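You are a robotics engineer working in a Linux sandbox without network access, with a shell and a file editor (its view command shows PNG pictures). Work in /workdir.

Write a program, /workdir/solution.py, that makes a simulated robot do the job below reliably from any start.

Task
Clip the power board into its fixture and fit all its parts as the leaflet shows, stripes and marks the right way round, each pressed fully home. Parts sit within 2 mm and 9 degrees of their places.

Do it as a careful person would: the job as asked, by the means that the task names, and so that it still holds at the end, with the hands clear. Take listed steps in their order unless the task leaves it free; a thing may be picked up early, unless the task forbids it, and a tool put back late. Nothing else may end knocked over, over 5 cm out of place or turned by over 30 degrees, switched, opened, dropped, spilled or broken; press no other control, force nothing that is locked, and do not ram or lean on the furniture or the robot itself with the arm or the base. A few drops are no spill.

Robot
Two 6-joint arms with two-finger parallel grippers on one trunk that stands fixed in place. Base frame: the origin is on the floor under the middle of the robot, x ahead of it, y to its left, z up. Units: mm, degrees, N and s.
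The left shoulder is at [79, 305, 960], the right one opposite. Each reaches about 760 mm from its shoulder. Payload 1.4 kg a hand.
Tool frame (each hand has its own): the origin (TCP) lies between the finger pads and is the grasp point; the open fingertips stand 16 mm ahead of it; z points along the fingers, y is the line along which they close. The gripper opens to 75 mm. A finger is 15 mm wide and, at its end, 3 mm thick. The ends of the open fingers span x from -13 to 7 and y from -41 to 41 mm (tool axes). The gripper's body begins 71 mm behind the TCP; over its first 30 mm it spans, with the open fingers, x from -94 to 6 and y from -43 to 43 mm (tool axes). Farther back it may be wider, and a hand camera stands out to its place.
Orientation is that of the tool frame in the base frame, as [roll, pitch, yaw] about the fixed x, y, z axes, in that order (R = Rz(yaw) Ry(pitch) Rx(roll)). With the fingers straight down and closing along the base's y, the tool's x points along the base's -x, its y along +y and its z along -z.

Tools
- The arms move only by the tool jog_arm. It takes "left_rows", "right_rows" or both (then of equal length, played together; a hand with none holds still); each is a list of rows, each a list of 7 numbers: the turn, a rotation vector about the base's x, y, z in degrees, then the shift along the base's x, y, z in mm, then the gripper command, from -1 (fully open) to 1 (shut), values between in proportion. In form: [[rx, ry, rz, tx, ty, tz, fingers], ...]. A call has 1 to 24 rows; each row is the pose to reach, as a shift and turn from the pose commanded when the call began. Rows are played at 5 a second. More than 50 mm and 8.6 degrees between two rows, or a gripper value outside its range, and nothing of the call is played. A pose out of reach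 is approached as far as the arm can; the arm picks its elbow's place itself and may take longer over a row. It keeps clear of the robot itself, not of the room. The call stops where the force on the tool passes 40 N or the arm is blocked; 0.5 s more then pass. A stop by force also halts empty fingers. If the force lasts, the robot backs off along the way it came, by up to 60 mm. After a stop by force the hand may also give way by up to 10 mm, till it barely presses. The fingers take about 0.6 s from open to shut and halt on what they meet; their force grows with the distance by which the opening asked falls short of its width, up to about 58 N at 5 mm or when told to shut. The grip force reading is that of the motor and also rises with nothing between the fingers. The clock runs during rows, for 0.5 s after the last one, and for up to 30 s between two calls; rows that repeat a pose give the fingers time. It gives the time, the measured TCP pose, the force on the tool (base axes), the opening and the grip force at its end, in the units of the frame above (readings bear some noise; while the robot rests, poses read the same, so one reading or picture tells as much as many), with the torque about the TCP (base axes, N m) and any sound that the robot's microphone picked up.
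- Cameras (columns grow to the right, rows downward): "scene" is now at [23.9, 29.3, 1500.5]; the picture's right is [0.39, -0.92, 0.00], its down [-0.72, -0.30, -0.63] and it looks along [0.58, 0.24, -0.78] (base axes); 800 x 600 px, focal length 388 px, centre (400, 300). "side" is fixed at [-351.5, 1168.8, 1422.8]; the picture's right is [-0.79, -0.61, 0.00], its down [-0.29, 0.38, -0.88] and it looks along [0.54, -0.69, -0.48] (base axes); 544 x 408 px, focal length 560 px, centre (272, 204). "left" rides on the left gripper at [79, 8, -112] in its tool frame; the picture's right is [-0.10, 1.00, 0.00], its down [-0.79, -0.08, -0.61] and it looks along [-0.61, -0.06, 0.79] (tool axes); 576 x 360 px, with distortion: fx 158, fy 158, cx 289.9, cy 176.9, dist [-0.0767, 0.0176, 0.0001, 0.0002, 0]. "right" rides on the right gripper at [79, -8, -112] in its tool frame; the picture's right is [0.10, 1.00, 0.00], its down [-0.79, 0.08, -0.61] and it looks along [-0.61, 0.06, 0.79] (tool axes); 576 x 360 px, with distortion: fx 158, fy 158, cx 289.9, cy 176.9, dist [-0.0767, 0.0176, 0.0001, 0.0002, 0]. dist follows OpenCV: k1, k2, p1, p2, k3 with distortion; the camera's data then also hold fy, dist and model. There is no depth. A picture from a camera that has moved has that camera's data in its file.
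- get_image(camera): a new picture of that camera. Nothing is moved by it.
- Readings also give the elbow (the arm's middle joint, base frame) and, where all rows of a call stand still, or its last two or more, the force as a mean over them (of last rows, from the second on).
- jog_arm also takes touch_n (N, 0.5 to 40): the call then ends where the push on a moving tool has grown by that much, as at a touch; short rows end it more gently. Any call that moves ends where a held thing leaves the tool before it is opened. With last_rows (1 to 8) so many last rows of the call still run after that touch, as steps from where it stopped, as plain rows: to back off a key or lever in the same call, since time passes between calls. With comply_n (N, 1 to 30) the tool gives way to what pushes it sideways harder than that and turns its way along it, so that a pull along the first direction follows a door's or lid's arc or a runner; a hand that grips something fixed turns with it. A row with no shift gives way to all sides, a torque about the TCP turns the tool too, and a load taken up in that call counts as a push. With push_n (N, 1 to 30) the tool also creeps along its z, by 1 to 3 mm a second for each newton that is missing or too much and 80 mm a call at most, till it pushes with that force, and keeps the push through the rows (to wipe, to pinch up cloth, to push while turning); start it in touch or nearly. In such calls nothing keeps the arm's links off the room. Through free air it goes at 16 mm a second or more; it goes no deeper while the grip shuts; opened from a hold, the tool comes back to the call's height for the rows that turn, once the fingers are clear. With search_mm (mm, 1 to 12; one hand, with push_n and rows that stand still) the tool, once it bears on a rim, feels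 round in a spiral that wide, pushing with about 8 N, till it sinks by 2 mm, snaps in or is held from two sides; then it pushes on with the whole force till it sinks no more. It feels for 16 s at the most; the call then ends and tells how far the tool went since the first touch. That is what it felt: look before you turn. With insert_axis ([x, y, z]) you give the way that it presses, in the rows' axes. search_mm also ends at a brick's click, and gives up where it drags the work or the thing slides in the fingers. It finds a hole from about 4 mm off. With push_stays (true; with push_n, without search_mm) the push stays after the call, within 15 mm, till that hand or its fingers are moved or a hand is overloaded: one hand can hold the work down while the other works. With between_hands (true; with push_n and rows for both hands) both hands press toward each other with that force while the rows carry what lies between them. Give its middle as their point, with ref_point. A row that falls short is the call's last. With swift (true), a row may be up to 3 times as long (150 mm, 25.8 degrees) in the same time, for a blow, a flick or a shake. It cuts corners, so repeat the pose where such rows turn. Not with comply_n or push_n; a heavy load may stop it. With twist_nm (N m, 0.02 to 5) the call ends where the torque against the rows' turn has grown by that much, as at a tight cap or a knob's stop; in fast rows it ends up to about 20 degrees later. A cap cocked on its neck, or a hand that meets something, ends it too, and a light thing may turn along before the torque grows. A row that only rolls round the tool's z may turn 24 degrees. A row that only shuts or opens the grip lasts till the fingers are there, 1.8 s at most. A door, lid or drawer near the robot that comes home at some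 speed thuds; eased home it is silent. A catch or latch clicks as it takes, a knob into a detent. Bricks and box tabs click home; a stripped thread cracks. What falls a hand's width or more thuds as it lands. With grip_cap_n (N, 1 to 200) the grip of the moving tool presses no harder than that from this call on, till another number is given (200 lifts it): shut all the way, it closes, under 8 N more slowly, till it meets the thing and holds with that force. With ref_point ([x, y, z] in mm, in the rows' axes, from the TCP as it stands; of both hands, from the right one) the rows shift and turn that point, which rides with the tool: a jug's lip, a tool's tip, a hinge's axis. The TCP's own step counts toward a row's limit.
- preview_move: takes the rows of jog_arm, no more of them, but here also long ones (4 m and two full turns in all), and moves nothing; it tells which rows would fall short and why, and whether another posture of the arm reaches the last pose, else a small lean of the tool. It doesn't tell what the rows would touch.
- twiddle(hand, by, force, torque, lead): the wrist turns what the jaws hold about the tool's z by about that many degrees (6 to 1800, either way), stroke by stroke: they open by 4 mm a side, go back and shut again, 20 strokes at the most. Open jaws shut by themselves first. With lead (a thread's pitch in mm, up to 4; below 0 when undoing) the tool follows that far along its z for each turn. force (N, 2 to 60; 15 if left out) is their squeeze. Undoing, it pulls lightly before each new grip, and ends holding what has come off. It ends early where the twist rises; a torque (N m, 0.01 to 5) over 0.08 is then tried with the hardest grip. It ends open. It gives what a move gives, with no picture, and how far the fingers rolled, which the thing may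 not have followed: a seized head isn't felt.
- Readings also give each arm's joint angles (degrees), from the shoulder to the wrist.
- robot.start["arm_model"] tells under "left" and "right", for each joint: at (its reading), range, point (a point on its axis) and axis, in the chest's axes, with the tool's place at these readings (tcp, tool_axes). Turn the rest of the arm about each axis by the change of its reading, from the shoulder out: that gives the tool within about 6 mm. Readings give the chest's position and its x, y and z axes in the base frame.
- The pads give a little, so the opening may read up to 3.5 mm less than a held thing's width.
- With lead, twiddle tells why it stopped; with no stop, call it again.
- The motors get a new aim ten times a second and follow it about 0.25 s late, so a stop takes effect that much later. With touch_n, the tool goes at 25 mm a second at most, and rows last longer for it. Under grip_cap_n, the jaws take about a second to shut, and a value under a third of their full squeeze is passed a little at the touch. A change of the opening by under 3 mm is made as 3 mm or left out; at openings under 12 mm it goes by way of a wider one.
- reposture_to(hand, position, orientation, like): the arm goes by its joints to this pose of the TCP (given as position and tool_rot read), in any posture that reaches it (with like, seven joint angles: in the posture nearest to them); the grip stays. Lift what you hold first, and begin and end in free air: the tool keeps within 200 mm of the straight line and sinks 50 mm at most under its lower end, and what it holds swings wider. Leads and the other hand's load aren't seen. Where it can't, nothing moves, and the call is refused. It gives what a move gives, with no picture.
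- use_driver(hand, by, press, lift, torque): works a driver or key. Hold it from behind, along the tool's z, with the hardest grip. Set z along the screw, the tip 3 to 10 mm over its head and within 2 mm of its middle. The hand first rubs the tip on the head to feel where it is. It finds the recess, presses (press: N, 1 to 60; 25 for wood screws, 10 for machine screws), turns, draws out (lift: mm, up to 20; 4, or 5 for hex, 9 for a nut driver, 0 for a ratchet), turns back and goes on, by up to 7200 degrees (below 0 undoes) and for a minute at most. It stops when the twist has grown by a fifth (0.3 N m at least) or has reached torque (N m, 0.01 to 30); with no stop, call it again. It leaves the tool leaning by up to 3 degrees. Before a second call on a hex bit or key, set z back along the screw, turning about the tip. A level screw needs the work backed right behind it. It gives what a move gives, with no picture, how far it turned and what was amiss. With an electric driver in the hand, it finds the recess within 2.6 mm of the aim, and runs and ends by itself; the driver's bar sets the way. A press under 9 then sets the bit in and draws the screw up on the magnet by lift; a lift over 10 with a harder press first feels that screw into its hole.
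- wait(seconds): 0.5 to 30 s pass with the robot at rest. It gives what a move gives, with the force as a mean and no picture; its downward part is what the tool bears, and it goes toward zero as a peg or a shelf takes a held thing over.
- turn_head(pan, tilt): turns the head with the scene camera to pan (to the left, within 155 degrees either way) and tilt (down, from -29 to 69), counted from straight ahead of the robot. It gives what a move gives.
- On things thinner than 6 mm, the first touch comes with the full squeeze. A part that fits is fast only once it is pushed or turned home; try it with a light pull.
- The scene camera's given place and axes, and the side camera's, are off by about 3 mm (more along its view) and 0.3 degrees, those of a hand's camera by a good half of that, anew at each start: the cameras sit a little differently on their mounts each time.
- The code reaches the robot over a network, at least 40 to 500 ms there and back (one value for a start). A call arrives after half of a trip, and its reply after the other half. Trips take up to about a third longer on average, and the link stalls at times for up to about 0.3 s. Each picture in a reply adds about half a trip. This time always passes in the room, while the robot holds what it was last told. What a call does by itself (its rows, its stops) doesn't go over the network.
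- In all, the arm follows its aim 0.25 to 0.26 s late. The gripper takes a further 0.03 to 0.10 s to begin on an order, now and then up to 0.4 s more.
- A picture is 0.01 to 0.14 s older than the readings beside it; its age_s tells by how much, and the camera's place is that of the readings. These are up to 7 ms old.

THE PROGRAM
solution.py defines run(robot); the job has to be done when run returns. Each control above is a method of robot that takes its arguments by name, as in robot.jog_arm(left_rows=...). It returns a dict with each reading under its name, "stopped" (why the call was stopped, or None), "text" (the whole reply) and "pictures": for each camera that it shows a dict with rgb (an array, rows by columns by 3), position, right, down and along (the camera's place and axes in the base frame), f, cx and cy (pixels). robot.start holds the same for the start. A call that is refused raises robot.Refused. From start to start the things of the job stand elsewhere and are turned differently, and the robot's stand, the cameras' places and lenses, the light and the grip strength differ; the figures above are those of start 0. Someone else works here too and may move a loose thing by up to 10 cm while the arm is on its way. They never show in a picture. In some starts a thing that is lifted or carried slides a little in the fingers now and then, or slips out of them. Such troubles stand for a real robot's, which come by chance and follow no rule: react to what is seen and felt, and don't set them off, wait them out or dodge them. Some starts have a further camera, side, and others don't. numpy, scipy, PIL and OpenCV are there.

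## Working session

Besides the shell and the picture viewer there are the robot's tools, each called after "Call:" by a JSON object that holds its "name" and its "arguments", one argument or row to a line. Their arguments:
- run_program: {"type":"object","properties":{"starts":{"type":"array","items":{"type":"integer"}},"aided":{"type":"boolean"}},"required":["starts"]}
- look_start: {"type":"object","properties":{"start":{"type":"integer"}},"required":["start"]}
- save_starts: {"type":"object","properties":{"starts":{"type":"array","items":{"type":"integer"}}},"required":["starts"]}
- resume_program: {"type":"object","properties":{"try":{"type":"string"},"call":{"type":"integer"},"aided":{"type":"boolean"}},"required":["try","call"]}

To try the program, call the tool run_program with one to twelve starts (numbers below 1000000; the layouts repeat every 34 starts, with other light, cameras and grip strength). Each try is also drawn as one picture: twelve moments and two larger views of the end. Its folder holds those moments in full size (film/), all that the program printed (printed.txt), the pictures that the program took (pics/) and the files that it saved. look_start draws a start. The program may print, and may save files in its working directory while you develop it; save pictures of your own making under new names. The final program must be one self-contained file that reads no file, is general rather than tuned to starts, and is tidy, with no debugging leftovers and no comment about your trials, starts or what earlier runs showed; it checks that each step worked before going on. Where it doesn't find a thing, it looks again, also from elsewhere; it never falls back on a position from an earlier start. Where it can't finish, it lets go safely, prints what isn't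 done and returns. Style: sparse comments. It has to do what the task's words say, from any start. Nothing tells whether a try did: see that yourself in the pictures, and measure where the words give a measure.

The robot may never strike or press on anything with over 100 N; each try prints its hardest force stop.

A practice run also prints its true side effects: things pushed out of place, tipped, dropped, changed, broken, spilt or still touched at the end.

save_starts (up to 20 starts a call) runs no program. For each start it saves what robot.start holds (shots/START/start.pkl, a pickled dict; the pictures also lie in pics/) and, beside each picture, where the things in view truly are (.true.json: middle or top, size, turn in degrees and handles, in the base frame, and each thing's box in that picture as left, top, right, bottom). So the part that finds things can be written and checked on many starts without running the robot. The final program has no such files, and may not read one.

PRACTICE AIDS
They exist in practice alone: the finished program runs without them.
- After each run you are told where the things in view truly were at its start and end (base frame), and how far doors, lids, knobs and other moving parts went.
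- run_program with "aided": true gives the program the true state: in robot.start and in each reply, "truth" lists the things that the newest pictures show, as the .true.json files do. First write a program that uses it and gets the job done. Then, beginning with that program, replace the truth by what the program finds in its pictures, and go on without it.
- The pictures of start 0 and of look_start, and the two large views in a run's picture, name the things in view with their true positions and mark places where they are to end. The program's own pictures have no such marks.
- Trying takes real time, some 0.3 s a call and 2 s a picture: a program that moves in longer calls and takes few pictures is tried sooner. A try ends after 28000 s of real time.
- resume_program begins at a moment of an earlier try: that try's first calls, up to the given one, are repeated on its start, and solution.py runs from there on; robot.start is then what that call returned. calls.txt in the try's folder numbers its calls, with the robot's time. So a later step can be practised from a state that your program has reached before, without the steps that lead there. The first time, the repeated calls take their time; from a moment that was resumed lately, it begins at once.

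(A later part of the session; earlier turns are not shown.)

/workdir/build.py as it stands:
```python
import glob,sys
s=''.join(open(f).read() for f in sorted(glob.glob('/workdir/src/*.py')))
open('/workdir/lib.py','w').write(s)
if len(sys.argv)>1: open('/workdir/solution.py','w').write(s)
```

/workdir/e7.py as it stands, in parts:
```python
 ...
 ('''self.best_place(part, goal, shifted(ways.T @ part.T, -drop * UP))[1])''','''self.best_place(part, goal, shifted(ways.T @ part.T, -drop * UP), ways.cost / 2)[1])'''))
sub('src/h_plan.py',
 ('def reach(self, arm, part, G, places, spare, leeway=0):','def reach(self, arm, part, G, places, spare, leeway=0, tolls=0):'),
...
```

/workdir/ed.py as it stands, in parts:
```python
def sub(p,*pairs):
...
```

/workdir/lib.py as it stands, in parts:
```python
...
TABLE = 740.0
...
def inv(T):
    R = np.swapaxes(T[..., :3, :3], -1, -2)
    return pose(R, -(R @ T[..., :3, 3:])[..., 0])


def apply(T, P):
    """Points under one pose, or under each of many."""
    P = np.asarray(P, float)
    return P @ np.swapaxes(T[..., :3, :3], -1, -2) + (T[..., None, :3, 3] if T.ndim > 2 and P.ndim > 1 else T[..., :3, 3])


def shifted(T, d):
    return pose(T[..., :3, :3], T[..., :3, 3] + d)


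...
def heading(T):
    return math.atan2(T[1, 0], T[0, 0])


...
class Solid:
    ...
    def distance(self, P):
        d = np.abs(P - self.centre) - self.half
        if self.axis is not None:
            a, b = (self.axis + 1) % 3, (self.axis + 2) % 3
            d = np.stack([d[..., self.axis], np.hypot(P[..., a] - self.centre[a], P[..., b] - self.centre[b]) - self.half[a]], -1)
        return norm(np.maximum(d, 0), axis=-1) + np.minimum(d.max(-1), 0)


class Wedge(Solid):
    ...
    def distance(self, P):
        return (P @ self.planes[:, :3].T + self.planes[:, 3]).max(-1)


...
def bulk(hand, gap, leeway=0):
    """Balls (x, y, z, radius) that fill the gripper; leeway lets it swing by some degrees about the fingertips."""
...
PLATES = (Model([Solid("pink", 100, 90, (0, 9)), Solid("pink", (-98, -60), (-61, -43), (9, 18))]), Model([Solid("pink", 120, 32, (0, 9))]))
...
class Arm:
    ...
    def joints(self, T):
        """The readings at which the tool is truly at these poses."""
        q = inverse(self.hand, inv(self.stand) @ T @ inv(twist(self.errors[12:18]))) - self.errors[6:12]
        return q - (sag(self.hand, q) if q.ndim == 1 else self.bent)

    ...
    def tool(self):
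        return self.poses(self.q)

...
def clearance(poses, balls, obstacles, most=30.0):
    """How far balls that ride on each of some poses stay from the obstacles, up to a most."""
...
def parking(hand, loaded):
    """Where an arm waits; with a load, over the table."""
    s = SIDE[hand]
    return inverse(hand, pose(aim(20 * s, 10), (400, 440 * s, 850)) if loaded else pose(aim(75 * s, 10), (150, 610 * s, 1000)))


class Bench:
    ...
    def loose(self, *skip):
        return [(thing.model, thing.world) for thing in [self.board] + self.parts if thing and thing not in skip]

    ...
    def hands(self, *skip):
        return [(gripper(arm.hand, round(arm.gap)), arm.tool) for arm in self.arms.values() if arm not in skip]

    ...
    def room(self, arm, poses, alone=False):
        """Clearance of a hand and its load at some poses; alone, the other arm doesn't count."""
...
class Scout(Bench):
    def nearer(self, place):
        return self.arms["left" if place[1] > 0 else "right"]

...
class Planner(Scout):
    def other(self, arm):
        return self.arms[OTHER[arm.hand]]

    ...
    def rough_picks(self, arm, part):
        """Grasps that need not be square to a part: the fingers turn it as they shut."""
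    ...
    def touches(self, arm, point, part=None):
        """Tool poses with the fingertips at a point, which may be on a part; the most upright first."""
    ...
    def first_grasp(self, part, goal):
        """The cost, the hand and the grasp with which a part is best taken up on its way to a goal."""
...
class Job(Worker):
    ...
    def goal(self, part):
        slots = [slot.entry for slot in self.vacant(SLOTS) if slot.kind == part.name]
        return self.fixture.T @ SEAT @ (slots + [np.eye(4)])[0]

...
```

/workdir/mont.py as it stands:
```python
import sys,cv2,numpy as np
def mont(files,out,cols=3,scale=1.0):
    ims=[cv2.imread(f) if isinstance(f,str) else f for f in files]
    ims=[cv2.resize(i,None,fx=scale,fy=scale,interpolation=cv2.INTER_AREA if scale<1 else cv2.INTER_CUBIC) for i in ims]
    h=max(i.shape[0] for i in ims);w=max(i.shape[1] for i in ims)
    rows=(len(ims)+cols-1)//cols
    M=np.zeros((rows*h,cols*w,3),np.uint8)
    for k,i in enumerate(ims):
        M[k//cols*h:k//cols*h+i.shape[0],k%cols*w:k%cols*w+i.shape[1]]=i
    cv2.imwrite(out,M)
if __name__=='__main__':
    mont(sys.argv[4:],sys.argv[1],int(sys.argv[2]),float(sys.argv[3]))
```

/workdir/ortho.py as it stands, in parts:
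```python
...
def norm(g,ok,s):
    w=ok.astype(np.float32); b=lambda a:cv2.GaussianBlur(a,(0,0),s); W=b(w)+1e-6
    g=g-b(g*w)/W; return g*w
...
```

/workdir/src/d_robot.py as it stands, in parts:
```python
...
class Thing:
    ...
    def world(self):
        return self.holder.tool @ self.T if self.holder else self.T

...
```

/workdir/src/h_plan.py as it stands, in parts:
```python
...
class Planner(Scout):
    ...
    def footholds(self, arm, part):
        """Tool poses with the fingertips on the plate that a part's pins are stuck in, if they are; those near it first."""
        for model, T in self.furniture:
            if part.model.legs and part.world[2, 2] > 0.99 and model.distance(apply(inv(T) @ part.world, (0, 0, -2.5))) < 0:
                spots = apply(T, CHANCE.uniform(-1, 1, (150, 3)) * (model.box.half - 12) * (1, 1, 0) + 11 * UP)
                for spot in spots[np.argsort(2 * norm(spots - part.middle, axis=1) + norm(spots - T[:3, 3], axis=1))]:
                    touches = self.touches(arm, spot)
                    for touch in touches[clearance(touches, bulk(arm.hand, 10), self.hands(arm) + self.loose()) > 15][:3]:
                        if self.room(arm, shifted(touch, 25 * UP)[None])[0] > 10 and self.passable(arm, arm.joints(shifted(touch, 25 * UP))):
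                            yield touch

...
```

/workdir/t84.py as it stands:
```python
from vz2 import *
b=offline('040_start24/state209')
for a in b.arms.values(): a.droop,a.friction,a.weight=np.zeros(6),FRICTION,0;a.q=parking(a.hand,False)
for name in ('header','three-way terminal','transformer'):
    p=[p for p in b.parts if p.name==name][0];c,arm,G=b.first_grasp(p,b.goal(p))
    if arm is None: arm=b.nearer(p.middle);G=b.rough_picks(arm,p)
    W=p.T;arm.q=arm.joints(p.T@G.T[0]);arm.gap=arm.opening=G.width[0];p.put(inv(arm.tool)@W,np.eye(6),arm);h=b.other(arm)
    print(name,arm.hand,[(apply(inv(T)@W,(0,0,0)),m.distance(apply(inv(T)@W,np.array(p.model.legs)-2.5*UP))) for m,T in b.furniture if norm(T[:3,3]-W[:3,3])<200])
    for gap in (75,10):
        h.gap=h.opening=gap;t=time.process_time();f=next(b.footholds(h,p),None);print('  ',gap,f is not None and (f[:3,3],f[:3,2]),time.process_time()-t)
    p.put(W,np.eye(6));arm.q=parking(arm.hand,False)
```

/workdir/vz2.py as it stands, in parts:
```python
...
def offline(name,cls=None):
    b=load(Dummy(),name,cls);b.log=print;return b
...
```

```bash
cd /workdir; cat src/f_cell.py
```

```text
# ---------------------------------------------------------------- the bench: looking and moving about

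SURE = 60
WINDOWS = np.array([0.0, 1.0, 0.0])


def convincing(found, least):
    return found.match + min(found.presence, 0.8) / 2 > least + 0.3 and found.presence > 0.2 and found.gain > 600 * (least - 0.55)


class View:
    """A picture from a hand's camera, good until something moves."""

    def __init__(self, bench, arm):
        self.bench, self.arm, self.shot = bench, arm, bench.rig.picture(arm.hand)

    def picture(self, thing=None):
        return Picture(self.shot.lens, self.shot.rgb, self.arm.tool @ self.arm.seat, self.bench.in_the_way(thing, self.arm))

    def expect(self, thing, T):
        """How the errors shift a thing against the camera, and how unsure that makes its place in the picture."""
        arm, belief = self.arm, self.bench.belief
        camera = adjoint(inv(arm.seat)) @ arm.effect() + belief.effect(arm, np.eye(6), 18)
        H = thing.effect() - adjoint(inv(T) @ arm.tool @ arm.seat) @ camera
        middle = thing.model.middle
        sight = apply(inv(T) @ arm.tool @ arm.seat, (0, 0, 0)) - middle
        size = thing.model.box.half.max()
        noise = spread(0.15, 0.08 + 8 / size, pose(None, middle))
        noise[:3, :3] += np.outer(sight, sight) * (thing.kind.vague / size) ** 2
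        return H, H @ belief.cov @ H.T + noise

    def measure(self, thing, start=None):
        picture, T, model = self.picture(thing), thing.world, thing.model
        cov, size = self.expect(thing, T)[1], model.box.half.max()
        points, root = np.r_[[model.middle], model.box.corners], np.linalg.cholesky(cov)
        moves = np.array([picture.project(apply(T @ twist(d), points)) - picture.project(apply(T, points)) for d in root.T])
        doubt, starts = np.median(np.sqrt((moves ** 2).sum((0, 2)))), [start]
        scales = [s for s in (4, 2.5, 1.5, 0.8) if s < doubt and s < 0.12 * size] + [0, 0]
        if start is None and doubt > 0.8 + 1.2 * scales[0]:
            sight = thing.middle - self.arm.eye
            search = Search(picture, thing.middle, norm(model.box.half), min(2.5 * doubt * norm(sight) / picture.lens.f, 60), sight)
            turns, depths = (-0.1, 0, 0.1) if size > 90 else (0,), (-0.12, 0, 0.15) if size > 90 and doubt > 12 else (0,)
            for _, found in search.best(model, [shifted(T @ pose(rz(a)), d * sight) for a in turns for d in depths], 1):
                J, off = moves[:, 0], picture.project(apply(found, model.middle)) - picture.project(thing.middle)
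                starts += [found if size > 90 else T @ twist(root @ J @ np.linalg.solve(J.T @ J + 0.1 * np.eye(2), off))] * int(norm(off) > 1.5)
        return max((fit(picture, model, T, cov, scales, start) for start in starts), key=lambda found: found.gain)

    def accept(self, thing, found):
        H, cov = self.expect(thing, thing.world)
        self.bench.belief.update(H, cov, found.cov, untwist(inv(thing.world) @ found.T))
        thing.eyes.append(apply(inv(thing.world), self.arm.eye))

    def weigh(self, part):
        """Counts the picture for and against the other ways in which a part may be turned."""
        picture, T, loose = self.picture(part), part.world, spread(1, 4, pose(None, part.model.middle))
        cov, ways = self.expect(part, T)[1] + loose, [(np.eye(4), 0.0)] + part.rivals
        starts, fits = [self.measure(part).T], [Estimate(T, cov, gain=-np.inf)] * len(ways)
        for start in starts:
            anew = [fit(picture, part.model, T @ F, carried(cov, inv(F)), (0.7, 0, 0), start @ F) for F, _ in ways]
            fits = [max(pair, key=lambda found: found.gain) for pair in zip(fits, anew)]
            best = int(np.argmax([found.gain for found in fits]))
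            if best and len(starts) < 2:
                starts.append(fits[best].T @ inv(ways[best][0]))
        scores = np.array([score + found.gain - (0 if part.holder else 30 * part.kind.oddity(found.T)) for (_, score), found in zip(ways, fits)])
        best = int(np.argmax(scores))
        self.bench.weighed(part, ways, fits)
        if fits[best].match < 0.4:
            return
        F = ways[best][0]
        part.rivals = [(inv(F) @ way, score - scores[best]) for k, ((way, _), score) in enumerate(zip(ways, scores))
                       if k != best and score > scores[best] - SURE]
        if best:
            part.put(part.T @ F, carried(self.bench.belief.of(part) + loose, inv(F)), part.holder)

    def observe(self, thing, least=0.5):
        found = self.measure(thing)
        if seen := convincing(found, least):
            self.accept(thing, found)
        self.bench.note(self, thing, found)
        return seen

    def shows(self, part):
        """Whether a part is near and in plain sight."""
        P = apply(inv(self.arm.tool @ self.arm.seat), part.middle)
        return ((np.abs(P[:2]) < P[2] * np.array((1.4, 0.85))).all() and norm(P) < 260
                and hidden(part.model, part.world, self.arm.eye[None], self.bench.in_the_way(part, self.arm))[0] < 0.3)

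    def in_place(self, part):
        """Whether a part's colours show where it is taken to be."""
        return fit(self.picture(part), part.model, part.world, spread(0.7, 1), (0.7, 0)).presence > 0.6

    def glance(self, thing):
        """Where a big thing is by this picture alone."""
        cov = spread(2.5, 0.8, pose(None, apply(inv(thing.world), self.arm.tip)))
        found = fit(self.picture(thing), thing.model, thing.world, cov, (2.5, 1.5, 0.7, 0, 0))
        self.bench.note(self, thing, found)
        return found.T if found.match > 0.4 else thing.world

    def take_bearings(self):
        """Corrects the arm by the board, if enough of that is in sight."""
        board = self.bench.board
        P = apply(inv(self.arm.tool @ self.arm.seat) @ board.T, [(x, y, 0) for x in (-70, 0, 70) for y in (-45, 0, 45)])
        inside = (np.abs(P[:, :2]) < P[:, 2:] * (1.7, 1.1)).all(1)
        return inside.sum() > 4 and unit(self.arm.eye - board.middle)[2] > 0.35 and self.observe(board, 0.55)

    def in_hand(self, part, T, free=1.0):
        """How a part seems to sit in the camera's own hand, starting from T."""
        found = fit(self.picture(part), part.model, self.arm.tool @ T, free ** 2 * part.doubt((2.5, 0.3, 2.5), (0.5, 6, 0.5)))
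        self.bench.note(self, part, found)
        return replace(found, T=inv(self.arm.tool) @ found.T)


def hidden(model, T, cameras, blockers):
    """The share of a thing that is out of each camera's sight."""
    spots = apply(T, model.middle + CORNERS * model.box.half * 0.6)
    lines = spots[:, None] + (cameras[:, None, None] - spots[:, None]) * np.geomspace(0.05, 0.9, 12)[:, None]
    blocked = clearance(pose(None, lines.reshape(-1, 3)), np.array([(0, 0, 0, 1.5)]), blockers, 1.0) < 0
    return blocked.reshape(lines.shape[:3]).any(2).mean(1)


def paced(path, poses, room):
    """Rows along a path, slower where there is little room."""
    steps = np.maximum(norm(np.diff(poses[:, :3, 3], axis=0), axis=1), 6 * angle(poses[1:], poses[:-1]))
    rows = np.r_[0, np.cumsum(steps / np.clip(1.2 * room[1:], 10, 42) + 1e-6)]
    at = np.linspace(0, rows[-1], math.ceil(rows[-1]) + 1)[1:]
    return np.stack([np.interp(at, rows, q) for q in path.T], 1)


def parking(hand, loaded):
    """Where an arm waits; with a load, over the table."""
    s = SIDE[hand]
    return inverse(hand, pose(aim(20 * s, 10), (400, 440 * s, 850)) if loaded else pose(aim(75 * s, 10), (150, 610 * s, 1000)))


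class Bench:
    """The arms among the things on the table."""

    def __init__(self, robot):
        self.rig = Rig(robot)
        self.arms, self.belief = self.rig.arms, self.rig.belief
        self.fixture, self.board, self.clips, self.mounted = None, None, {}, False
        self.parts, self.furniture, self.leaflet, self.props, self.unknown, self.duds = [], [], [], [], [], []

    def note(self, view, thing, found):
        pass

    def weighed(self, part, ways, fits):
        pass

    def held(self, arm):
        return next((thing for thing in [self.board] + self.parts if thing and thing.holder is arm), None)

    def loose(self, *skip):
        return [(thing.model, thing.world) for thing in [self.board] + self.parts if thing and thing not in skip]

    def clip_poses(self):
        return [(CLIP, self.fixture.T @ wing(pivot, turn)) for pivot, turn in self.clips.items()]

    def hands(self, *skip):
        return [(gripper(arm.hand, round(arm.gap)), arm.tool) for arm in self.arms.values() if arm not in skip]

    def in_the_way(self, thing, arm):
        """What may hide a thing from an arm's camera."""
        hands = self.hands(arm) + [(gripper(arm.hand, round(arm.gap), False), arm.tool)]
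        if thing is self.fixture:
            return hands + self.loose()
        return hands + self.loose(thing, self.board) + (self.clip_poses() if thing is self.board else [])

    def obstacles(self, *skip):
        bolted = [(FIXTURE, self.fixture.T)] + self.clip_poses() if self.fixture else []
        return [(PLINTH, np.eye(4))] + self.furniture + self.leaflet + self.props + self.unknown + bolted + self.loose(*skip)

    def room(self, arm, poses, alone=False):
        """Clearance of a hand and its load at some poses; alone, the other arm doesn't count."""
        load, balls, other = self.held(arm), bulk(arm.hand, round(max(arm.gap, arm.opening))), self.arms[OTHER[arm.hand]]
        if load:
            balls = np.r_[balls, rim(load.model, load.T)]
        obstacles = self.obstacles(load) + ([] if alone else self.hands(arm))
        room = np.minimum(clearance(poses, balls, obstacles, 40.0), height(poses, balls))
        q = arm.joints(poses)
        return np.min([room, berth(arm.hand, q) + 22] + ([] if alone else [apart(arm.hand, q, other.q)]), 0)

    def detours(self, arm, goal, chances):
        """Joint angles to pass on the way to a goal: the plain ways first, then random ones."""
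        start, end = arm.tool, arm.poses(goal)

        def via(T, h, way):
            home = unit((150, 250 * SIDE[arm.hand], 0) - T[:3, 3] * (1, 1, 0))
            return arm.joints(shifted(T, h * (UP, UP + home, 0.3 * UP - T[:3, 2], CHANCE.normal(UP - T[:3, 2]) / 2)[way]))

        for rise, fall, way in ((0, 0, 0), (40, 0, 0), (0, 40, 0), (40, 40, 0), (0, 70, 2), (70, 70, 2), (90, 90, 0), (70, 70, 1),
                                (150, 150, 0), (130, 130, 1), (130, 130, 2)):
            yield [via(T, h, way) for T, h in ((start, rise), (end, fall)) if h]
        for _ in range(chances):
            first, last = via(start, 60, 3), via(end, 60, 3)
            yield [first, CHANCE.normal(first + CHANCE.random(6) * (last - first), 0.15), last]

    def routes(self, arm, goal, chances=0):
        """Paths that lead to some joint angles over everything; the narrow ones last."""
        narrow = []
        for stops in self.detours(arm, goal, chances):
            stops = np.clip([arm.q, *stops, goal], *LIMITS.T)
            path = np.concatenate([stops[:1]] + [np.linspace(a, b, int(deg(np.abs(b - a).max()) / 2) + 5)[1:] for a, b in zip(stops, stops[1:])])
            poses = arm.poses(path)
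            room, P = self.room(arm, poses), poses[:, :3, 3]
            need = np.minimum(np.minimum(room[0] + 0.3 * norm(P - P[0], axis=1), room[-1] + 0.3 * norm(P - P[-1], axis=1)) - 2, 25)
            if (lack := (need - room).max()) <= 0:
                yield paced(path, poses, room)
            elif lack < 3:
                narrow.append((lack, paced(path, poses, room)))
        yield from (path for _, path in sorted(narrow, key=lambda entry: entry[0]))

    def passable(self, arm, goal):
        return next(self.routes(arm, goal), None) is not None

    def travel(self, arm, goal, opening=None, yielding=False):
        """Takes a hand to a pose, or to joint angles; the other arm makes way if it has to."""
        goal, other = goal if goal.ndim == 1 else arm.joints(goal), self.arms[OTHER[arm.hand]]
        arm.opening = arm.opening if opening is None else opening
        for last in (yielding, True):
            if arm.adrift and self.room(arm, arm.tool[None])[0] > 8:
                arm.reset()
            paths = itertools.islice(self.routes(arm, goal, 120 if last or self.held(other) else 20), 30 if last else 8)
            path = next(filter(arm.allowed, paths), None)
            if path is not None and arm.follow([*path, goal]):
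                if arm.adrift or norm(arm.tip - apply(arm.poses(goal), TIP)) > 9:
                    arm.reset()
                    return arm.settle(arm.poses(goal), 3)
                return arm.learn(path[max(len(path) - 3, 0)], 0.08)
            if last:
                break
            with suppress(Trouble):
                self.park(other)
        raise Trouble(f"the {arm.hand} arm has no clear way")

    def park(self, arm):
        goal = parking(arm.hand, self.held(arm))
        if np.abs(arm.q - goal).max() > 0.1:
            self.travel(arm, goal, yielding=True)

    def make_way(self, arm, place):
        """Parks the other arm if it is near a place."""
        other = self.arms[OTHER[arm.hand]]
        if norm((np.r_[limbs(other.hand, other.q), [other.tip]] - place)[:, :2], axis=1).min() < 190:
            self.park(other)

    def viewpoints(self, arm, place, distances, yaws, leans, rolls=(0,), offs=(12,), asides=(0,)):
        """Reachable tool poses from which the camera sees a place, clear of its own fingers."""
        radial = deg(math.atan2(place[1] - 300 * SIDE[arm.hand], place[0] - 60))
        distance, yaw, lean, roll, off, aside = (g.ravel() for g in np.meshgrid(distances, np.add(yaws, radial), leans, rolls, offs, asides))
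        R, sight = aim(yaw, lean, roll), distance[:, None] * (ry(rad(-off)) @ rx(rad(aside)) @ UP)
        poses = pose(R, place - (R @ (mount(arm.hand)[:3, 3] + sight)[..., None])[..., 0])
        return poses[(slack(arm.hand, arm.joints(poses)) > 6) & (height(poses, bulk(arm.hand, 75)) > 25)]

    def vantages(self, arm, thing):
        """Poses for a good look at a thing that adds to the last one, the best first."""
        place, T, size = thing.middle, thing.world, max(norm(thing.model.box.half) / 50, 1)
        poses = self.viewpoints(arm, place, np.array((120, 160, 210, 270)) * size ** 0.5, range(-90, 91, 30), range(-10, 56, 13),
                                offs=(0, 17), asides=(-30, 0, 30))
        cameras = apply(poses, arm.seat[:3, 3])
        far = norm(place - cameras, axis=1)
        sight = (place - cameras) / far[:, None]
        cost = far / 110 / size + 0.3 * np.abs(arm.joints(poses) - arm.q).max(1) + np.maximum(sight[:, 2] + 0.5, 0) * 3
        cost += 0.6 * np.maximum(sight @ T[:3, 2] + 0.4, 0) + sum(2 * (sight @ unit(place - apply(T, eye))) ** 2 for eye in thing.eyes[-1:])
        cost += 0.8 * sight[:, 2] + 2.5 * np.maximum(sight @ WINDOWS - 0.3, 0)
        uv = self.rig.lenses[arm.hand].project(apply(inv(poses @ arm.seat), apply(T, thing.model.box.corners)))
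        cost += np.maximum(np.abs(uv - self.rig.lenses[arm.hand].centre) - (230, 155), 0).max((1, 2)) / 20
        cost += 3 * hidden(thing.model, T, cameras, self.loose(thing, self.board) + self.unknown + self.leaflet)
        return poses[np.argsort(cost)]

    def face(self, arm, thing, shun=()):
        """Takes a hand's camera to a good look at a thing, keeping off some shapes; tells whether there is one."""
        poses, busy = self.vantages(arm, thing)[:200], self.held(self.arms[OTHER[arm.hand]]) is not None
        room = np.minimum(self.room(arm, poses, not busy), clearance(poses, bulk(arm.hand, round(arm.gap)), shun)) if len(poses) else []
        for last in (busy, True):
            for T in poses[np.greater(room, 24)][:8]:
                if self.passable(arm, arm.joints(T)):
                    self.travel(arm, T)
                    return True
            if last:
                return False
            self.park(self.arms[OTHER[arm.hand]])

    def seat_camera(self, arm):
        """Finds how the camera sits, and how sharp it is, from its view of the open fingers."""
        view, cov = View(self, arm), self.belief.of(arm)[18:, 18:]
        shot, model = view.shot, fingers(round(arm.gap))
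        picture = Picture(shot.lens, shot.rgb, arm.seat, [(Model([Solid("black", (-100, 30), 80, (-90, -38))]), np.eye(4))])
        J = -adjoint(arm.seat)
        cov = J @ cov @ J.T + spread(0.1, 0.03)
        found = fit(picture, model, np.eye(4), cov, (2, 1, 0, 0))
        if found.match > 0.6:
            self.belief.update(self.belief.effect(arm, J, 18), cov, found.cov, untwist(found.T))
            self.focus(Picture(shot.lens, shot.rgb, picture.camera, picture.others), model, found.T)
        return found.match > 0.6

    @staticmethod
    def focus(picture, model, T):
        def match(softness):
            picture.lens.softness = softness
            return fit(picture, model, T, spread(0.2, 0.05), (0,)).match
        picture.lens.softness = max((0.45, 0.6, 0.75, 0.9, 1.1, 1.35), key=match)

    def calibrate(self, arm):
        """Learns an arm's errors by looking at the fixture from several sides."""
        place = self.fixture.T[:3, 3]
        arm.forget()
        poses = self.viewpoints(arm, place, (240, 330), range(-75, 76, 25), (-10, 10, 30, 50), (-20, 0, 20))
        joints = arm.joints(poses[(poses[:, 2, 3] > TABLE + 120) & (self.room(arm, poses, True) > 25)])
        picks = [int(draw(3 * norm(joints - joints.mean(0), axis=1), 1)[0])]
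        while len(picks) < min(7, len(joints)):
            picks.append(int(np.argmax(norm(joints[:, None] - joints[picks], axis=2).min(1))))
        seated, seen, first = False, 0, picks[0]
        while picks:
            pick = first if first in picks else min(picks, key=lambda k: np.abs(joints[k] - arm.q).max())
            picks.remove(pick)
            self.travel(arm, joints[pick], 75)
            seated = seated or self.seat_camera(arm)
            seen += View(self, arm).observe(self.fixture, 0.65 if seen < 2 else 0.5)
            if seen < 3:
                self.belief.blur(arm, spread(2.0, 0.2))
        if seen < 4:
            raise Trouble(f"the {arm.hand} camera can't make out the fixture")
        arm.calibrated = True
```

```bash
cd /workdir; cat > e8.py <<'E'
from ed import sub
sub('src/h_plan.py',('''        for model, T in self.furniture:
            if part.model.legs and part.world[2, 2] > 0.99 and model.distance(apply(inv(T) @ part.world, (0, 0, -2.5))) < 0:
''','''        low = part.model.legs and part.world[2, 2] > 0.98 and part.world[2, 3] < TABLE + 13
        for model, T in self.furniture if low else ():
            if model in PLATES and (np.abs(apply(inv(T) @ part.world, part.model.legs)) < model.box.half + 3)[:, :2].all(1).any():
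'''))
E
python e8.py; python build.py; python t84.py; cat src/d_robot.py
```

```text
header right [(array([-29.3, -55.9,  13.1]), array([2.1, 1. ]))]
   75 False 0.0002520599999999984
   10 False 0.00018106000000006617
three-way terminal left [(array([35.4,  1.8, 11.9]), array([0.4, 0.4, 0.5]))]
   75 False 0.00022187000000029045
   10 False 0.00016839999999973543
transformer right [(array([113.4,  66. ,   8.2]), array([14.2, -3.1, 30.9, 21.7, 12.5]))]
   75 False 0.0002580400000002925
   10 False 0.00016631999999994207


# ---------------------------------------------------------------- the robot and what it knows

class Trouble(Exception):
    """A step did not go as it should."""


class Belief:
    """The joint uncertainty of the arms' errors and the things' poses."""

    def __init__(self):
        self.cov, self.spans = np.zeros((0, 0)), {}

    def reset(self, owner, cov):
        if owner not in self.spans:
            self.spans[owner] = slice(len(self.cov), len(self.cov) + len(cov))
            self.cov = np.pad(self.cov, (0, len(cov)))
        span = self.spans[owner]
        self.cov[span], self.cov[:, span] = 0, 0
        self.cov[span, span] = cov

    def of(self, owner):
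        return self.cov[self.spans[owner], self.spans[owner]]

    def blur(self, owner, cov, first=0, keep=1.0):
        span = slice(self.spans[owner].start + first, self.spans[owner].start + first + len(cov))
        self.cov[span] *= keep
        self.cov[:, span] *= keep
        self.cov[span, span] += cov

    def effect(self, owner, J, first=0):
        H, start = np.zeros((6, len(self.cov))), self.spans[owner].start + first
        H[:, start:start + J.shape[1]] = J
        return H

    def update(self, H, before, after, change):
        K = self.cov @ H.T @ np.linalg.inv(before)
        self.cov -= K @ (before - after) @ K.T
        self.cov = (self.cov + self.cov.T) / 2
        for owner, span in self.spans.items():
            owner.correct(K[span] @ change)


class Thing:
    """Something to be moved; its pose T is given in the tool frame while an arm holds it."""

    def __init__(self, belief, name, kind, T, cov):
        self.belief, self.name, self.kind, self.model = belief, name, kind, kind.model
        self.width, self.slides, self.rivals, self.eyes, self.slot, self.credit = 0, 0, [], [], None, 0
        self.put(T, cov)

    def put(self, T, cov, holder=None):
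        self.T, self.holder, self.gauged = T, holder, None
        self.belief.reset(self, cov)

    def correct(self, change):
        self.T = self.T @ twist(change)

    @property
    def world(self):
        return self.holder.tool @ self.T if self.holder else self.T

    @property
    def middle(self):
        return apply(self.world, self.model.middle)

    @property
    def grasp(self):
        return Grasps(inv(self.T)[None], np.array([self.width]), np.zeros(1))

    def doubt(self, shift, turn):
        """A spread about the middle, along the axes of the world or of the tool that holds it."""
        return spread(shift, turn, pose(self.T[:3, :3].T, self.model.middle))

    @property
    def doubtful(self):
        return any(score > -40 for _, score in self.rivals)

    def suspect(self, flips, score):
        """Takes further ways in which the part may be turned into account."""
        for F in flips:
            known = np.array([np.eye(4)] + [way for way, _ in self.rivals])
            if angle(F @ self.kind.alike[:, None], known).min() > 20:
                self.rivals.append((F, score))

    def unsettle(self):
        """Allows for a round part having rolled."""
        for S in self.kind.spins(30):
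            self.suspect([S], -angle(S, np.eye(4)) / 6)

    def effect(self):
        H = self.belief.effect(self, np.eye(6))
        return H + adjoint(inv(self.T)) @ self.holder.effect() if self.holder else H


TIP = np.array([0.0, 0.0, 12.0])
MIDDLE = pose(None, (450, 0, 760))
WOBBLE = spread(1.3, 0.35, pose(None, (-20, 0, -60)))


class Arm:
    """One arm. Its errors are those of its stand, its joints' zeros, the posture at hand and its camera's seat."""

    def __init__(self, rig, hand):
        self.rig, self.hand, self.belief = rig, hand, rig.belief
        self.lag, self.lead, self.push = np.zeros(6), np.zeros(6), 0.0
        self.droop, self.friction, self.weight = rad([0, -0.1, -0.12, 0, 0, 0]), FRICTION, 0.0
        self.order, self.q, self.opening, self.strain, self.clamped, self.adrift = None, None, 75.0, np.zeros(6), 0, False
        self.forget()

    def forget(self):
        self.errors, self.calibrated = np.zeros(24), False
        self.belief.reset(self, block_diag(spread(15, 1), np.diag(rad([2.0] * 6) ** 2), WOBBLE, spread(2.5, 0.25)))

    def read(self, reply, anew):
        self.reading = pose(Rotation.from_euler("xyz", reply[self.hand + "_tool_rot"], degrees=True).as_matrix(),
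                            reply[self.hand + "_position"])
        self.force, self.gap = np.array(reply[self.hand + "_force"]), reply[self.hand + "_finger_gap"]
        q = inverse(self.hand, self.reading)
        if self.q is not None:
            moved = np.abs(q - self.q)
            keep = math.exp(-deg(moved.sum()) / 90)
            self.errors[12:18] *= keep
            self.belief.blur(self, (1 - keep ** 2) * WOBBLE, 12, keep)
            pull = np.tanh(self.pull(q) / (0.4 * FRICTION))
            self.lag = np.where(moved > rad(0.6), pull, np.clip(self.lag + (q - self.q) / BACKLASH, -1, 1))
        if anew:
            self.order = self.reading
        self.q, self.bent = q, sag(self.hand, q) - BACKLASH * self.lag - GIVE * self.strain

    def pull(self, q):
        """How far the order leads the joints against their friction."""
        return inverse(self.hand, self.order) - self.droop - self.strain / STIFFNESS - q

    def learn(self, before, share):
        """Puts what the joints fell short by, in a free move from some angles, down to droop and friction."""
        way = np.sign(self.lead)
        short = self.pull(self.q) - way * self.friction
        short *= (way * short > 0) | (way * (self.q - before) > rad(0.3)) & (np.abs(self.lead) > self.friction)
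        self.learned(short)
        self.droop = np.clip(self.droop + share * short, -0.015, 0.015)
        self.friction = np.clip(self.friction + 0.4 * share * way * short, 0.7 * FRICTION, 1.6 * FRICTION)

    def learned(self, short):
        pass

    def correct(self, change):
        self.errors += change

    @property
    def stand(self):
        return MIDDLE @ twist(self.errors[:6]) @ inv(MIDDLE)

    def poses(self, q):
        """Where the tool truly is at these readings."""
        return self.stand @ forward(self.hand, q + self.errors[6:12] + self.bent) @ twist(self.errors[12:18])

    def joints(self, T):
        """The readings at which the tool is truly at these poses."""
        q = inverse(self.hand, inv(self.stand) @ T @ inv(twist(self.errors[12:18]))) - self.errors[6:12]
        return q - (sag(self.hand, q) if q.ndim == 1 else self.bent)

    @property
    def tool(self):
        return self.poses(self.q)

    @property
    def tip(self):
        return apply(self.tool, TIP)

    @property
    def eye(self):
        return apply(self.tool, self.seat[:3, 3])

    @property
    def seat(self):
        return mount(self.hand) @ twist(self.errors[18:])

    def effect(self):
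        """How the errors move the tool, in its own frame."""
        frames = links(self.hand, self.q + self.errors[6:12])
        ways, points = axes(self.hand, frames)
        back = inv(frames[-1])
        by_joints = adjoint(back) @ np.vstack([np.cross(points, ways).T, ways.T])
        return self.belief.effect(self, np.hstack([adjoint(back @ MIDDLE), by_joints, np.eye(6)]))

    def rows(self, orders):
        return {self.hand + "_rows": [[*deg(Rotation.from_matrix(T[:3, :3] @ self.order[:3, :3].T).as_rotvec()).tolist(),
                                       *(T - self.order)[:3, 3].tolist(), self.squeeze] for T in orders]}

    def allowed(self, path):
        """Whether the robot itself finds that a path keeps clear of the other arm."""
        if norm(limbs(self.hand, path)[:, :, None] - limbs(OTHER[self.hand], self.rig.arms[OTHER[self.hand]].q), axis=-1).min() > 190:
            return True
        some = path[np.linspace(0, len(path) - 1, min(len(path), 24)).astype(int)]
        return "the other arm" not in self.rig.robot.preview_move(**self.rows(forward(self.hand, some)))["text"]

    def play(self, orders, **options):
        """Runs through poses of the robot's own reckoning; tells whether nothing held it up."""
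        for k in range(0, len(orders), 24):
            part = orders[k:k + 24]
            reply = self.rig.robot.jog_arm(**self.rows(part), **options)
            short = "out of reach" in reply["text"]
            if reply["stopped"] or short:
                self.strain, self.adrift = np.zeros(6), True
                self.rig.take(reply, self)
                if short:
                    self.reset()
            else:
                self.order = part[-1]
                self.rig.take(reply)
            if self.gap < self.clamped - 4:
                raise Trouble(f"the {self.hand} hand lost its hold")
            if reply["stopped"] or short:
                return False
        return True

    def follow(self, path, push=0.0, at=None, calm=0, **options):
        """Runs through joint angles, leading each joint by its friction; after the calm rows it comes to bear down on a point."""
        most, last, orders = self.friction + BACKLASH, self.q - BACKLASH * self.lag - GIVE * self.strain, []
        give, before = GIVE + 1 / STIFFNESS, self.strain
        lead = np.clip(inverse(self.hand, self.order) - last - self.droop - give * before, -most, most)
        ways, points = axes(self.hand, links(self.hand, self.q + self.errors[6:12]))
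        lever = apply(inv(self.stand), self.tip if at is None else at) - points
        self.strain = np.cross(ways, lever) @ ((self.weight - push) / 1000 * self.stand[2, :3])
        for q, strain in zip(path, [before] * calm + list(np.linspace(before, self.strain, len(path) - calm + 1)[1:])):
            share = np.minimum(np.abs(q - last) / rad(0.08), 1)
            lead, last = lead + share * (most * np.sign(q - last) - lead), q
            orders.append(forward(self.hand, np.clip(q + lead + self.droop + give * strain, *(LIMITS + (0.005, -0.005)).T)))
        self.lead, self.push = lead, push
        return self.play(fill(self.order, orders), **options)

    def glide(self, *goals, step=15, **options):
        """Moves the tool along straight lines."""
        return self.follow([self.joints(T) for T in fill(self.tool, goals, step, step / 3)], **options)

    def settle(self, goal, within=1.0, step=8, via=()):
        """Glides to a pose, and makes up for what friction leaves short."""
        known = self.droop, self.friction
        for k in range(10):
            before = self.q
            if not self.glide(*(() if k else via), goal, step=step):
                raise Trouble(f"the {self.hand} hand was stopped")
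            self.learn(before, 0.3 if k else 0.2)
            if norm(self.tip - apply(goal, TIP)) < within + min(0.1 * k * k, 2.5):
                return
        self.adrift, (self.droop, self.friction) = True, known
        raise Trouble(f"the {self.hand} hand doesn't get to where it should")

    def bear(self, push, at=None, *goals):
        """Goes over to a downward force, where the tool stands or after passing some poses."""
        path = [self.joints(T) for T in goals or [self.tool]]
        return self.follow(path + path[-1:] * int(1 + abs(push - self.push) / 3.5), push, at, len(path) - 1)

    def reset(self):
        """Makes the robot's order known again, in free air; edges away from the trunk if that is refused."""
        robot, self.adrift = self.rig.robot, False
        for _ in range(4):
            self.order, turn = self.reading, Rotation.from_matrix(self.reading[:3, :3]).as_euler("xyz", degrees=True)
            try:
                return self.rig.take(robot.reposture_to(hand=self.hand, position=self.order[:3, 3].tolist(), orientation=turn.tolist(),
                                                        like=self.rig.reply[self.hand + "_joint angles"]))
            except robot.Refused:
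                away = [15, 0, 8] if berth(self.hand, self.q) < 50 else [0, 10 * SIDE[self.hand], 15]
                self.rig.take(robot.jog_arm(**{self.hand + "_rows": [[0, 0, 0, *away, self.squeeze]]}), self)

    @property
    def squeeze(self):
        return float(np.clip(1 - self.opening / 37.5, -1, 1))

    def grip(self, opening, **options):
        self.opening, self.clamped, self.weight = opening, 0, 0.0
        self.play([self.order], **options)


def fill(start, goals, step=49, turn=8.4):
    """Poses along straight lines through the goals, in steps of limited size."""
    poses = []
    for goal in goals:
        d, v = goal[:3, 3] - start[:3, 3], Rotation.from_matrix(goal[:3, :3] @ start[:3, :3].T).as_rotvec()
        n = math.ceil(max(norm(d) / step, deg(norm(v)) / turn, 1))
        poses += [pose(rotation(v * k / n) @ start[:3, :3], start[:3, 3] + d * k / n) for k in range(1, n + 1)]
        start = goal
    return poses


class Rig:
    """The robot's controls and cameras."""

    def __init__(self, robot):
        self.robot, self.reply, self.belief, self.snapped = robot, robot.start, Belief(), False
        self.arms = {hand: Arm(self, hand) for hand in SIDE}
        self.lenses = {name: Lens(robot.start["pictures"][name]) for name in ("scene", *SIDE)}
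        for arm in self.arms.values():
            arm.read(robot.start, True)

    def take(self, reply, stopped=None):
        self.reply = reply
        self.snapped |= "heard: snap" in reply["text"]
        for arm in self.arms.values():
            arm.read(reply, arm is stopped)

    def picture(self, name):
        reply = self.robot.get_image(camera=name)
        self.snapped |= "heard: snap" in reply["text"]
        data = reply["pictures"][name]
        R = Rotation.from_matrix(np.stack([data["right"], data["down"], data["along"]], 1)).as_matrix()
        return Picture(self.lenses[name], data["rgb"], pose(R, data["position"]))
```

```bash
cd /workdir; sed -i 's/if model in PLATES and (np.abs/if model is not REST and (np.abs/' src/h_plan.py; python build.py; python t84.py; cat sm.py; cat solution.py
```

```text
header right [(array([-29.3, -55.9,  13.1]), array([2.1, 1. ]))]
   75 False 48.409076936000005
   10 False 47.631618765999995
three-way terminal left [(array([35.4,  1.8, 11.9]), array([0.4, 0.4, 0.5]))]
   75 False 54.764189055
   10 False 52.148305375999996
transformer right [(array([113.4,  66. ,   8.2]), array([14.2, -3.1, 30.9, 21.7, 12.5]))]
   75 (array([ 509.3, -187.3,  766.5]), array([ 0.4, -0.6, -0.7])) 43.03313135799999
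   10 (array([ 490.8, -193.8,  766.5]), array([ 0.3, -0.7, -0.7])) 41.652375468
import sys,glob,re
for run in sorted(glob.glob(f'runs/{sys.argv[1]}*')):
    print('#',run[5:],end='')
    txt=open(run+'/log.txt').read()
    for l in txt.split('\n'):
        if m:=re.match(r'(\d+) == (\w+) ?(.*?) call (\d+)',l): print(f' {m[2]}@{m[1]}',end='');last=l
        elif m:=re.match(r'\d+ TROUBLE (?:the )?(.*)',l): print(f' <{m[1]}>',end='')
        elif 'FAILED' in l: print(' FAILED',end='')
        elif '!!' in l: print(' !'+('arm' if 'other arm' in l else 'body' if 'body' in l else 'joint' if 'joint' in l else l.split('!!')[1][3:60]),end='')
    print(' |',last.split('call')[1]);
    for m in re.finditer(r'(File "[^\n]*\n[^\n]*\n(?:[ ~^]*\n)?\w*(Error|Refused)[^\n]*)',txt): print(m[1])
import sys; sys.path.insert(0,'/workdir')
from exp import *
def run(robot):
    b=begin(robot)
    b.survey()
    for arm in b.arms.values(): b.park(b.other(arm));b.calibrate(arm)
    b.mounted=True
    if startno()%34==24:
      for name,pl in (('transformer',(607,-380,750)),('header',(471,-248,750)),('three-way terminal',(354,193,750))):
        b.inspect([np.array(pl,float)]);p=b.parts[-1];b.check(p);b.log('base',p.T[2,2:]);b.fetch(p,b.goal(p));v=View(b,p.holder);b.examine(v,p)
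        print(name,[(t['name'][:6],t['centre'],t['tilt']) for t in v.true if 'plate' in t['name']])
        b.set_aside(p,b.goal(p))
    else:
      for pl in ((712,-151,750),(666,-98,750)):
        b.inspect([np.array(pl,float)])
      for p in b.parts[::-1]:
        a=p.middle;b.shove(p);print(p.name,a,p.middle)
```

```bash
cd /workdir; cat > t85.py <<'E'
from vz2 import *
b=offline('040_start24/state209')
for a in b.arms.values(): a.droop,a.friction,a.weight=np.zeros(6),FRICTION,0;a.q=parking(a.hand,False)
for m,T in b.furniture: print(m.box.half,T[:3,3],deg(heading(T)))
for name in ('header','three-way terminal','transformer'):
    p=[p for p in b.parts if p.name==name][0];c,arm,G=b.first_grasp(p,b.goal(p))
    if arm is None: arm=b.nearer(p.middle);G=b.rough_picks(arm,p)
    W=p.T;arm.q=arm.joints(p.T@G.T[0]);arm.gap=arm.opening=G.width[0];p.put(inv(arm.tool)@W,np.eye(6),arm);h=b.other(arm)
    h.gap=h.opening=10
    m,T=min(b.furniture[:2],key=lambda e:norm(e[1][:3,3]-W[:3,3]))
    print(name,arm.hand,W[:3,3],arm.tool[:3,2],arm.tool[:3,0])
    spots = apply(T, CHANCE.uniform(-1, 1, (14, 3)) * (m.box.half - 12) * (1, 1, 0) + 11 * UP)
    for s in spots:
        t=b.touches(h,s);n=len(t)
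        if n:
            t=t[clearance(t, bulk(h.hand, 10), b.hands(h) + b.loose()) > 15]
            r=b.room(h,shifted(t,25*UP)) if len(t) else np.zeros(0)
            print('  ',s.round(),n,len(t),(r>10).sum(),r[:3])
        else: print('  ',s.round(),0)
    p.put(W,np.eye(6));arm.q=parking(arm.hand,False)
E
python t85.py
```

```text
[100.  90.   9.] [ 524.7 -267.6  740. ] -85.43308811481565
[120.   32.    4.5] [348.1 236.6 740. ] -92.51188351841678
[75. 45. 11.] [558.9 324.1 740. ] -88.65679972481486
header right [ 466.7 -242.9  753. ] [ 0.4  0.4 -0.8] [-0.7 -0.4 -0.6]
   [ 477. -196.  751.] 0
   [ 577. -192.  751.] 0
   [ 581. -213.  751.] 0
   [ 475. -293.  751.] 0
   [ 524. -281.  751.] 0
   [ 478. -325.  751.] 0
   [ 486. -270.  751.] 0
   [ 510. -257.  751.] 0
   [ 480. -314.  751.] 0
   [ 456. -185.  751.] 0
   [ 527. -238.  751.] 0
   [ 484. -316.  751.] 0
   [ 515. -230.  751.] 0
   [ 531. -244.  751.] 0
three-way terminal left [348.3 201.1 751.9] [ 0.  -0.1 -1. ] [ 0.3 -1.   0.2]
   [343. 292. 751.] 24 0 0 []
   [358. 159. 751.] 160 0 0 []
   [360. 146. 751.] 174 0 0 []
   [346. 248. 751.] 45 0 0 []
   [363. 250. 751.] 48 0 0 []
   [363. 279. 751.] 27 0 0 []
   [345. 204. 751.] 0
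   [337. 155. 751.] 196 0 0 []
   [336. 223. 751.] 0
   [333. 293. 751.] 29 0 0 []
   [363. 204. 751.] 0
   [359. 161. 751.] 152 0 0 []
   [364. 142. 751.] 176 0 0 []
   [363. 309. 751.] 8 0 0 []
transformer right [ 599.6 -375.4  748.5] [ 0.5 -0.5 -0.6] [-0.4  0.5 -0.8]
   [ 499. -229.  751.] 1 0 0 []
   [ 513. -223.  751.] 0
   [ 575. -306.  751.] 0
   [ 520. -252.  751.] 0
   [ 473. -278.  751.] 0
   [ 606. -344.  751.] 0
   [ 496. -252.  751.] 0
   [ 451. -254.  751.] 7 0 0 []
   [ 473. -186.  751.] 0
   [ 567. -316.  751.] 0
   [ 523. -241.  751.] 0
   [ 605. -332.  751.] 0
   [ 456. -208.  751.] 0
   [ 473. -357.  751.] 0
```

```bash
cd /workdir; for r in 045_start24 045_start58; do echo $r; cut -c1-260 runs/$r/printed.txt | head -20; grep -n "seize\|TROUBLE\|base\|plan" runs/$r/log.txt | cut -c1-150; done; grep -n "def clearance" -A16 src/*.py
```

```text
045_start24
transformer []
header []
three-way terminal [('narrow', [351.0, 232.0, 778.0], 1)]
Traceback (most recent call last):
  File "solution.py", line 12, in run
    b.set_aside(p,b.goal(p))
    ~~~~~~~~~~~^^^^^^^^^^^^^
  File "/workdir/lib.py", line 2755, in set_aside
    return self.put_down(part, self.best_place(part, goal, shifted(ways.T @ part.T, -drop * UP), ways.cost / 2)[1])
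           ~~~~~~~~~~~~~^^^^^^^^^^^^^^^^^^^^^^^^^^^^^^^^^^^^^^^^^^^^^^^^^^^^^^^^^^^^^^^^^^^^^^^^^^^^^^^^^^^^^^^^^^^
  File "/workdir/lib.py", line 2538, in put_down
    self.travel(arm, shifted(place, 25 * UP) @ inv(part.T))
    ~~~~~~~~~~~^^^^^^^^^^^^^^^^^^^^^^^^^^^^^^^^^^^^^^^^^^^^
  File "/workdir/lib.py", line 1726, in travel
    return arm.settle(arm.poses(goal), 3)
           ~~~~~~~~~~^^^^^^^^^^^^^^^^^^^^
22:105 base [  1.  751.1]
23:105 plan transformer 4.22 right (np.int64(42), array([  0. ,  15.8,  22.7,  93.3,  93.3, -49.9]))
26:121   seize right True 31.5 33 [-0.  -1.   0.  -0.2  0.  -0.3]
35:149 plan transformer 0.36 left (np.int64(42), array([  0. ,  -7.9,  23. , -98.6,  98.6,  44.3]))
38:174   seize left True 42.0 42 [-0.3 -0.   0.  -0.   0.1  0.2]
55:229 base [  1.  744.8]
56:229 plan transformer 0.35 left (np.int64(42), array([  0. ,  -7. ,  19.7, -99.8,  99.8,  43. ]))
59:256   seize left True 41.5 42 [ 1.2 -0.   0.   0.  -0.2 -0.2]
71:295 base [  1.  750.3]
72:295 plan three-way terminal 1.0 left (np.int64(14), array([   1.2,    0. ,   22. ,   -0. , -172.2,   -0. ]))
75:316   seize left True 12.9 14 [-0.  -0.  -0.   0.   0.  -0.1]
045_start58
Traceback (most recent call last):
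  File "solution.py", line 10, in run
    b.inspect([np.array(pl,float)]);p=b.parts[-1];b.check(p);b.log('base',p.T[2,2:]);b.fetch(p,b.goal(p));v=View(b,p.holder);b.examine(v,p)
                                                                                     ~~~~~~~^^^^^^^^^^^^^
  File "/workdir/lib.py", line 2765, in fetch
    self.set_aside(part, goal)
    ~~~~~~~~~~~~~~^^^^^^^^^^^^
  File "/workdir/lib.py", line 2755, in set_aside
    return self.put_down(part, self.best_place(part, goal, shifted(ways.T @ part.T, -drop * UP), ways.cost / 2)[1])
           ~~~~~~~~~~~~~^^^^^^^^^^^^^^^^^^^^^^^^^^^^^^^^^^^^^^^^^^^^^^^^^^^^^^^^^^^^^^^^^^^^^^^^^^^^^^^^^^^^^^^^^^^
  File "/workdir/lib.py", line 2544, in put_down
    self.check(part)
    ~~~~~~~~~~^^^^^^
  File "/workdir/lib.py", line 2404, in check
    self.forget(part)
    ~~~~~~~~~~~^^^^^^
22:92 base [  1.  749.9]
23:92 plan transformer inf None None
26:105   seize right True 31.4 33 [ 0.  -0.3  0.  -0.2  0.   0.1]
src/e_grasps.py:5:def clearance(poses, balls, obstacles, most=30.0):
src/e_grasps.py-6-    """How far balls that ride on each of some poses stay from the obstacles, up to a most."""
src/e_grasps.py-7-    P = apply(poses, balls[:, :3]).reshape(-1, 3).astype(np.float32)
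src/e_grasps.py-8-    radii = np.tile(balls[:, 3], len(poses))
src/e_grasps.py-9-    gaps = np.full(len(P), most)
src/e_grasps.py-10-    for model, T in obstacles:
src/e_grasps.py-11-        Q = apply(inv(T), P)
src/e_grasps.py-12-        close = np.flatnonzero((np.abs(Q - model.box.centre) - model.box.half).max(1) - radii < gaps)
src/e_grasps.py-13-        if len(close):
src/e_grasps.py-14-            gaps[close] = np.minimum(gaps[close], model.distance(Q[close]) - radii[close])
src/e_grasps.py-15-    return gaps.reshape(len(poses), -1).min(1) if len(poses) else gaps
src/e_grasps.py-16-
src/e_grasps.py-17-
src/e_grasps.py-18-def height(poses, balls):
src/e_grasps.py-19-    return (poses[:, 2, :3] @ balls[:, :3].T - balls[:, 3]).min(1) + poses[:, 2, 3] - TABLE
src/e_grasps.py-20-
src/e_grasps.py-21-
```

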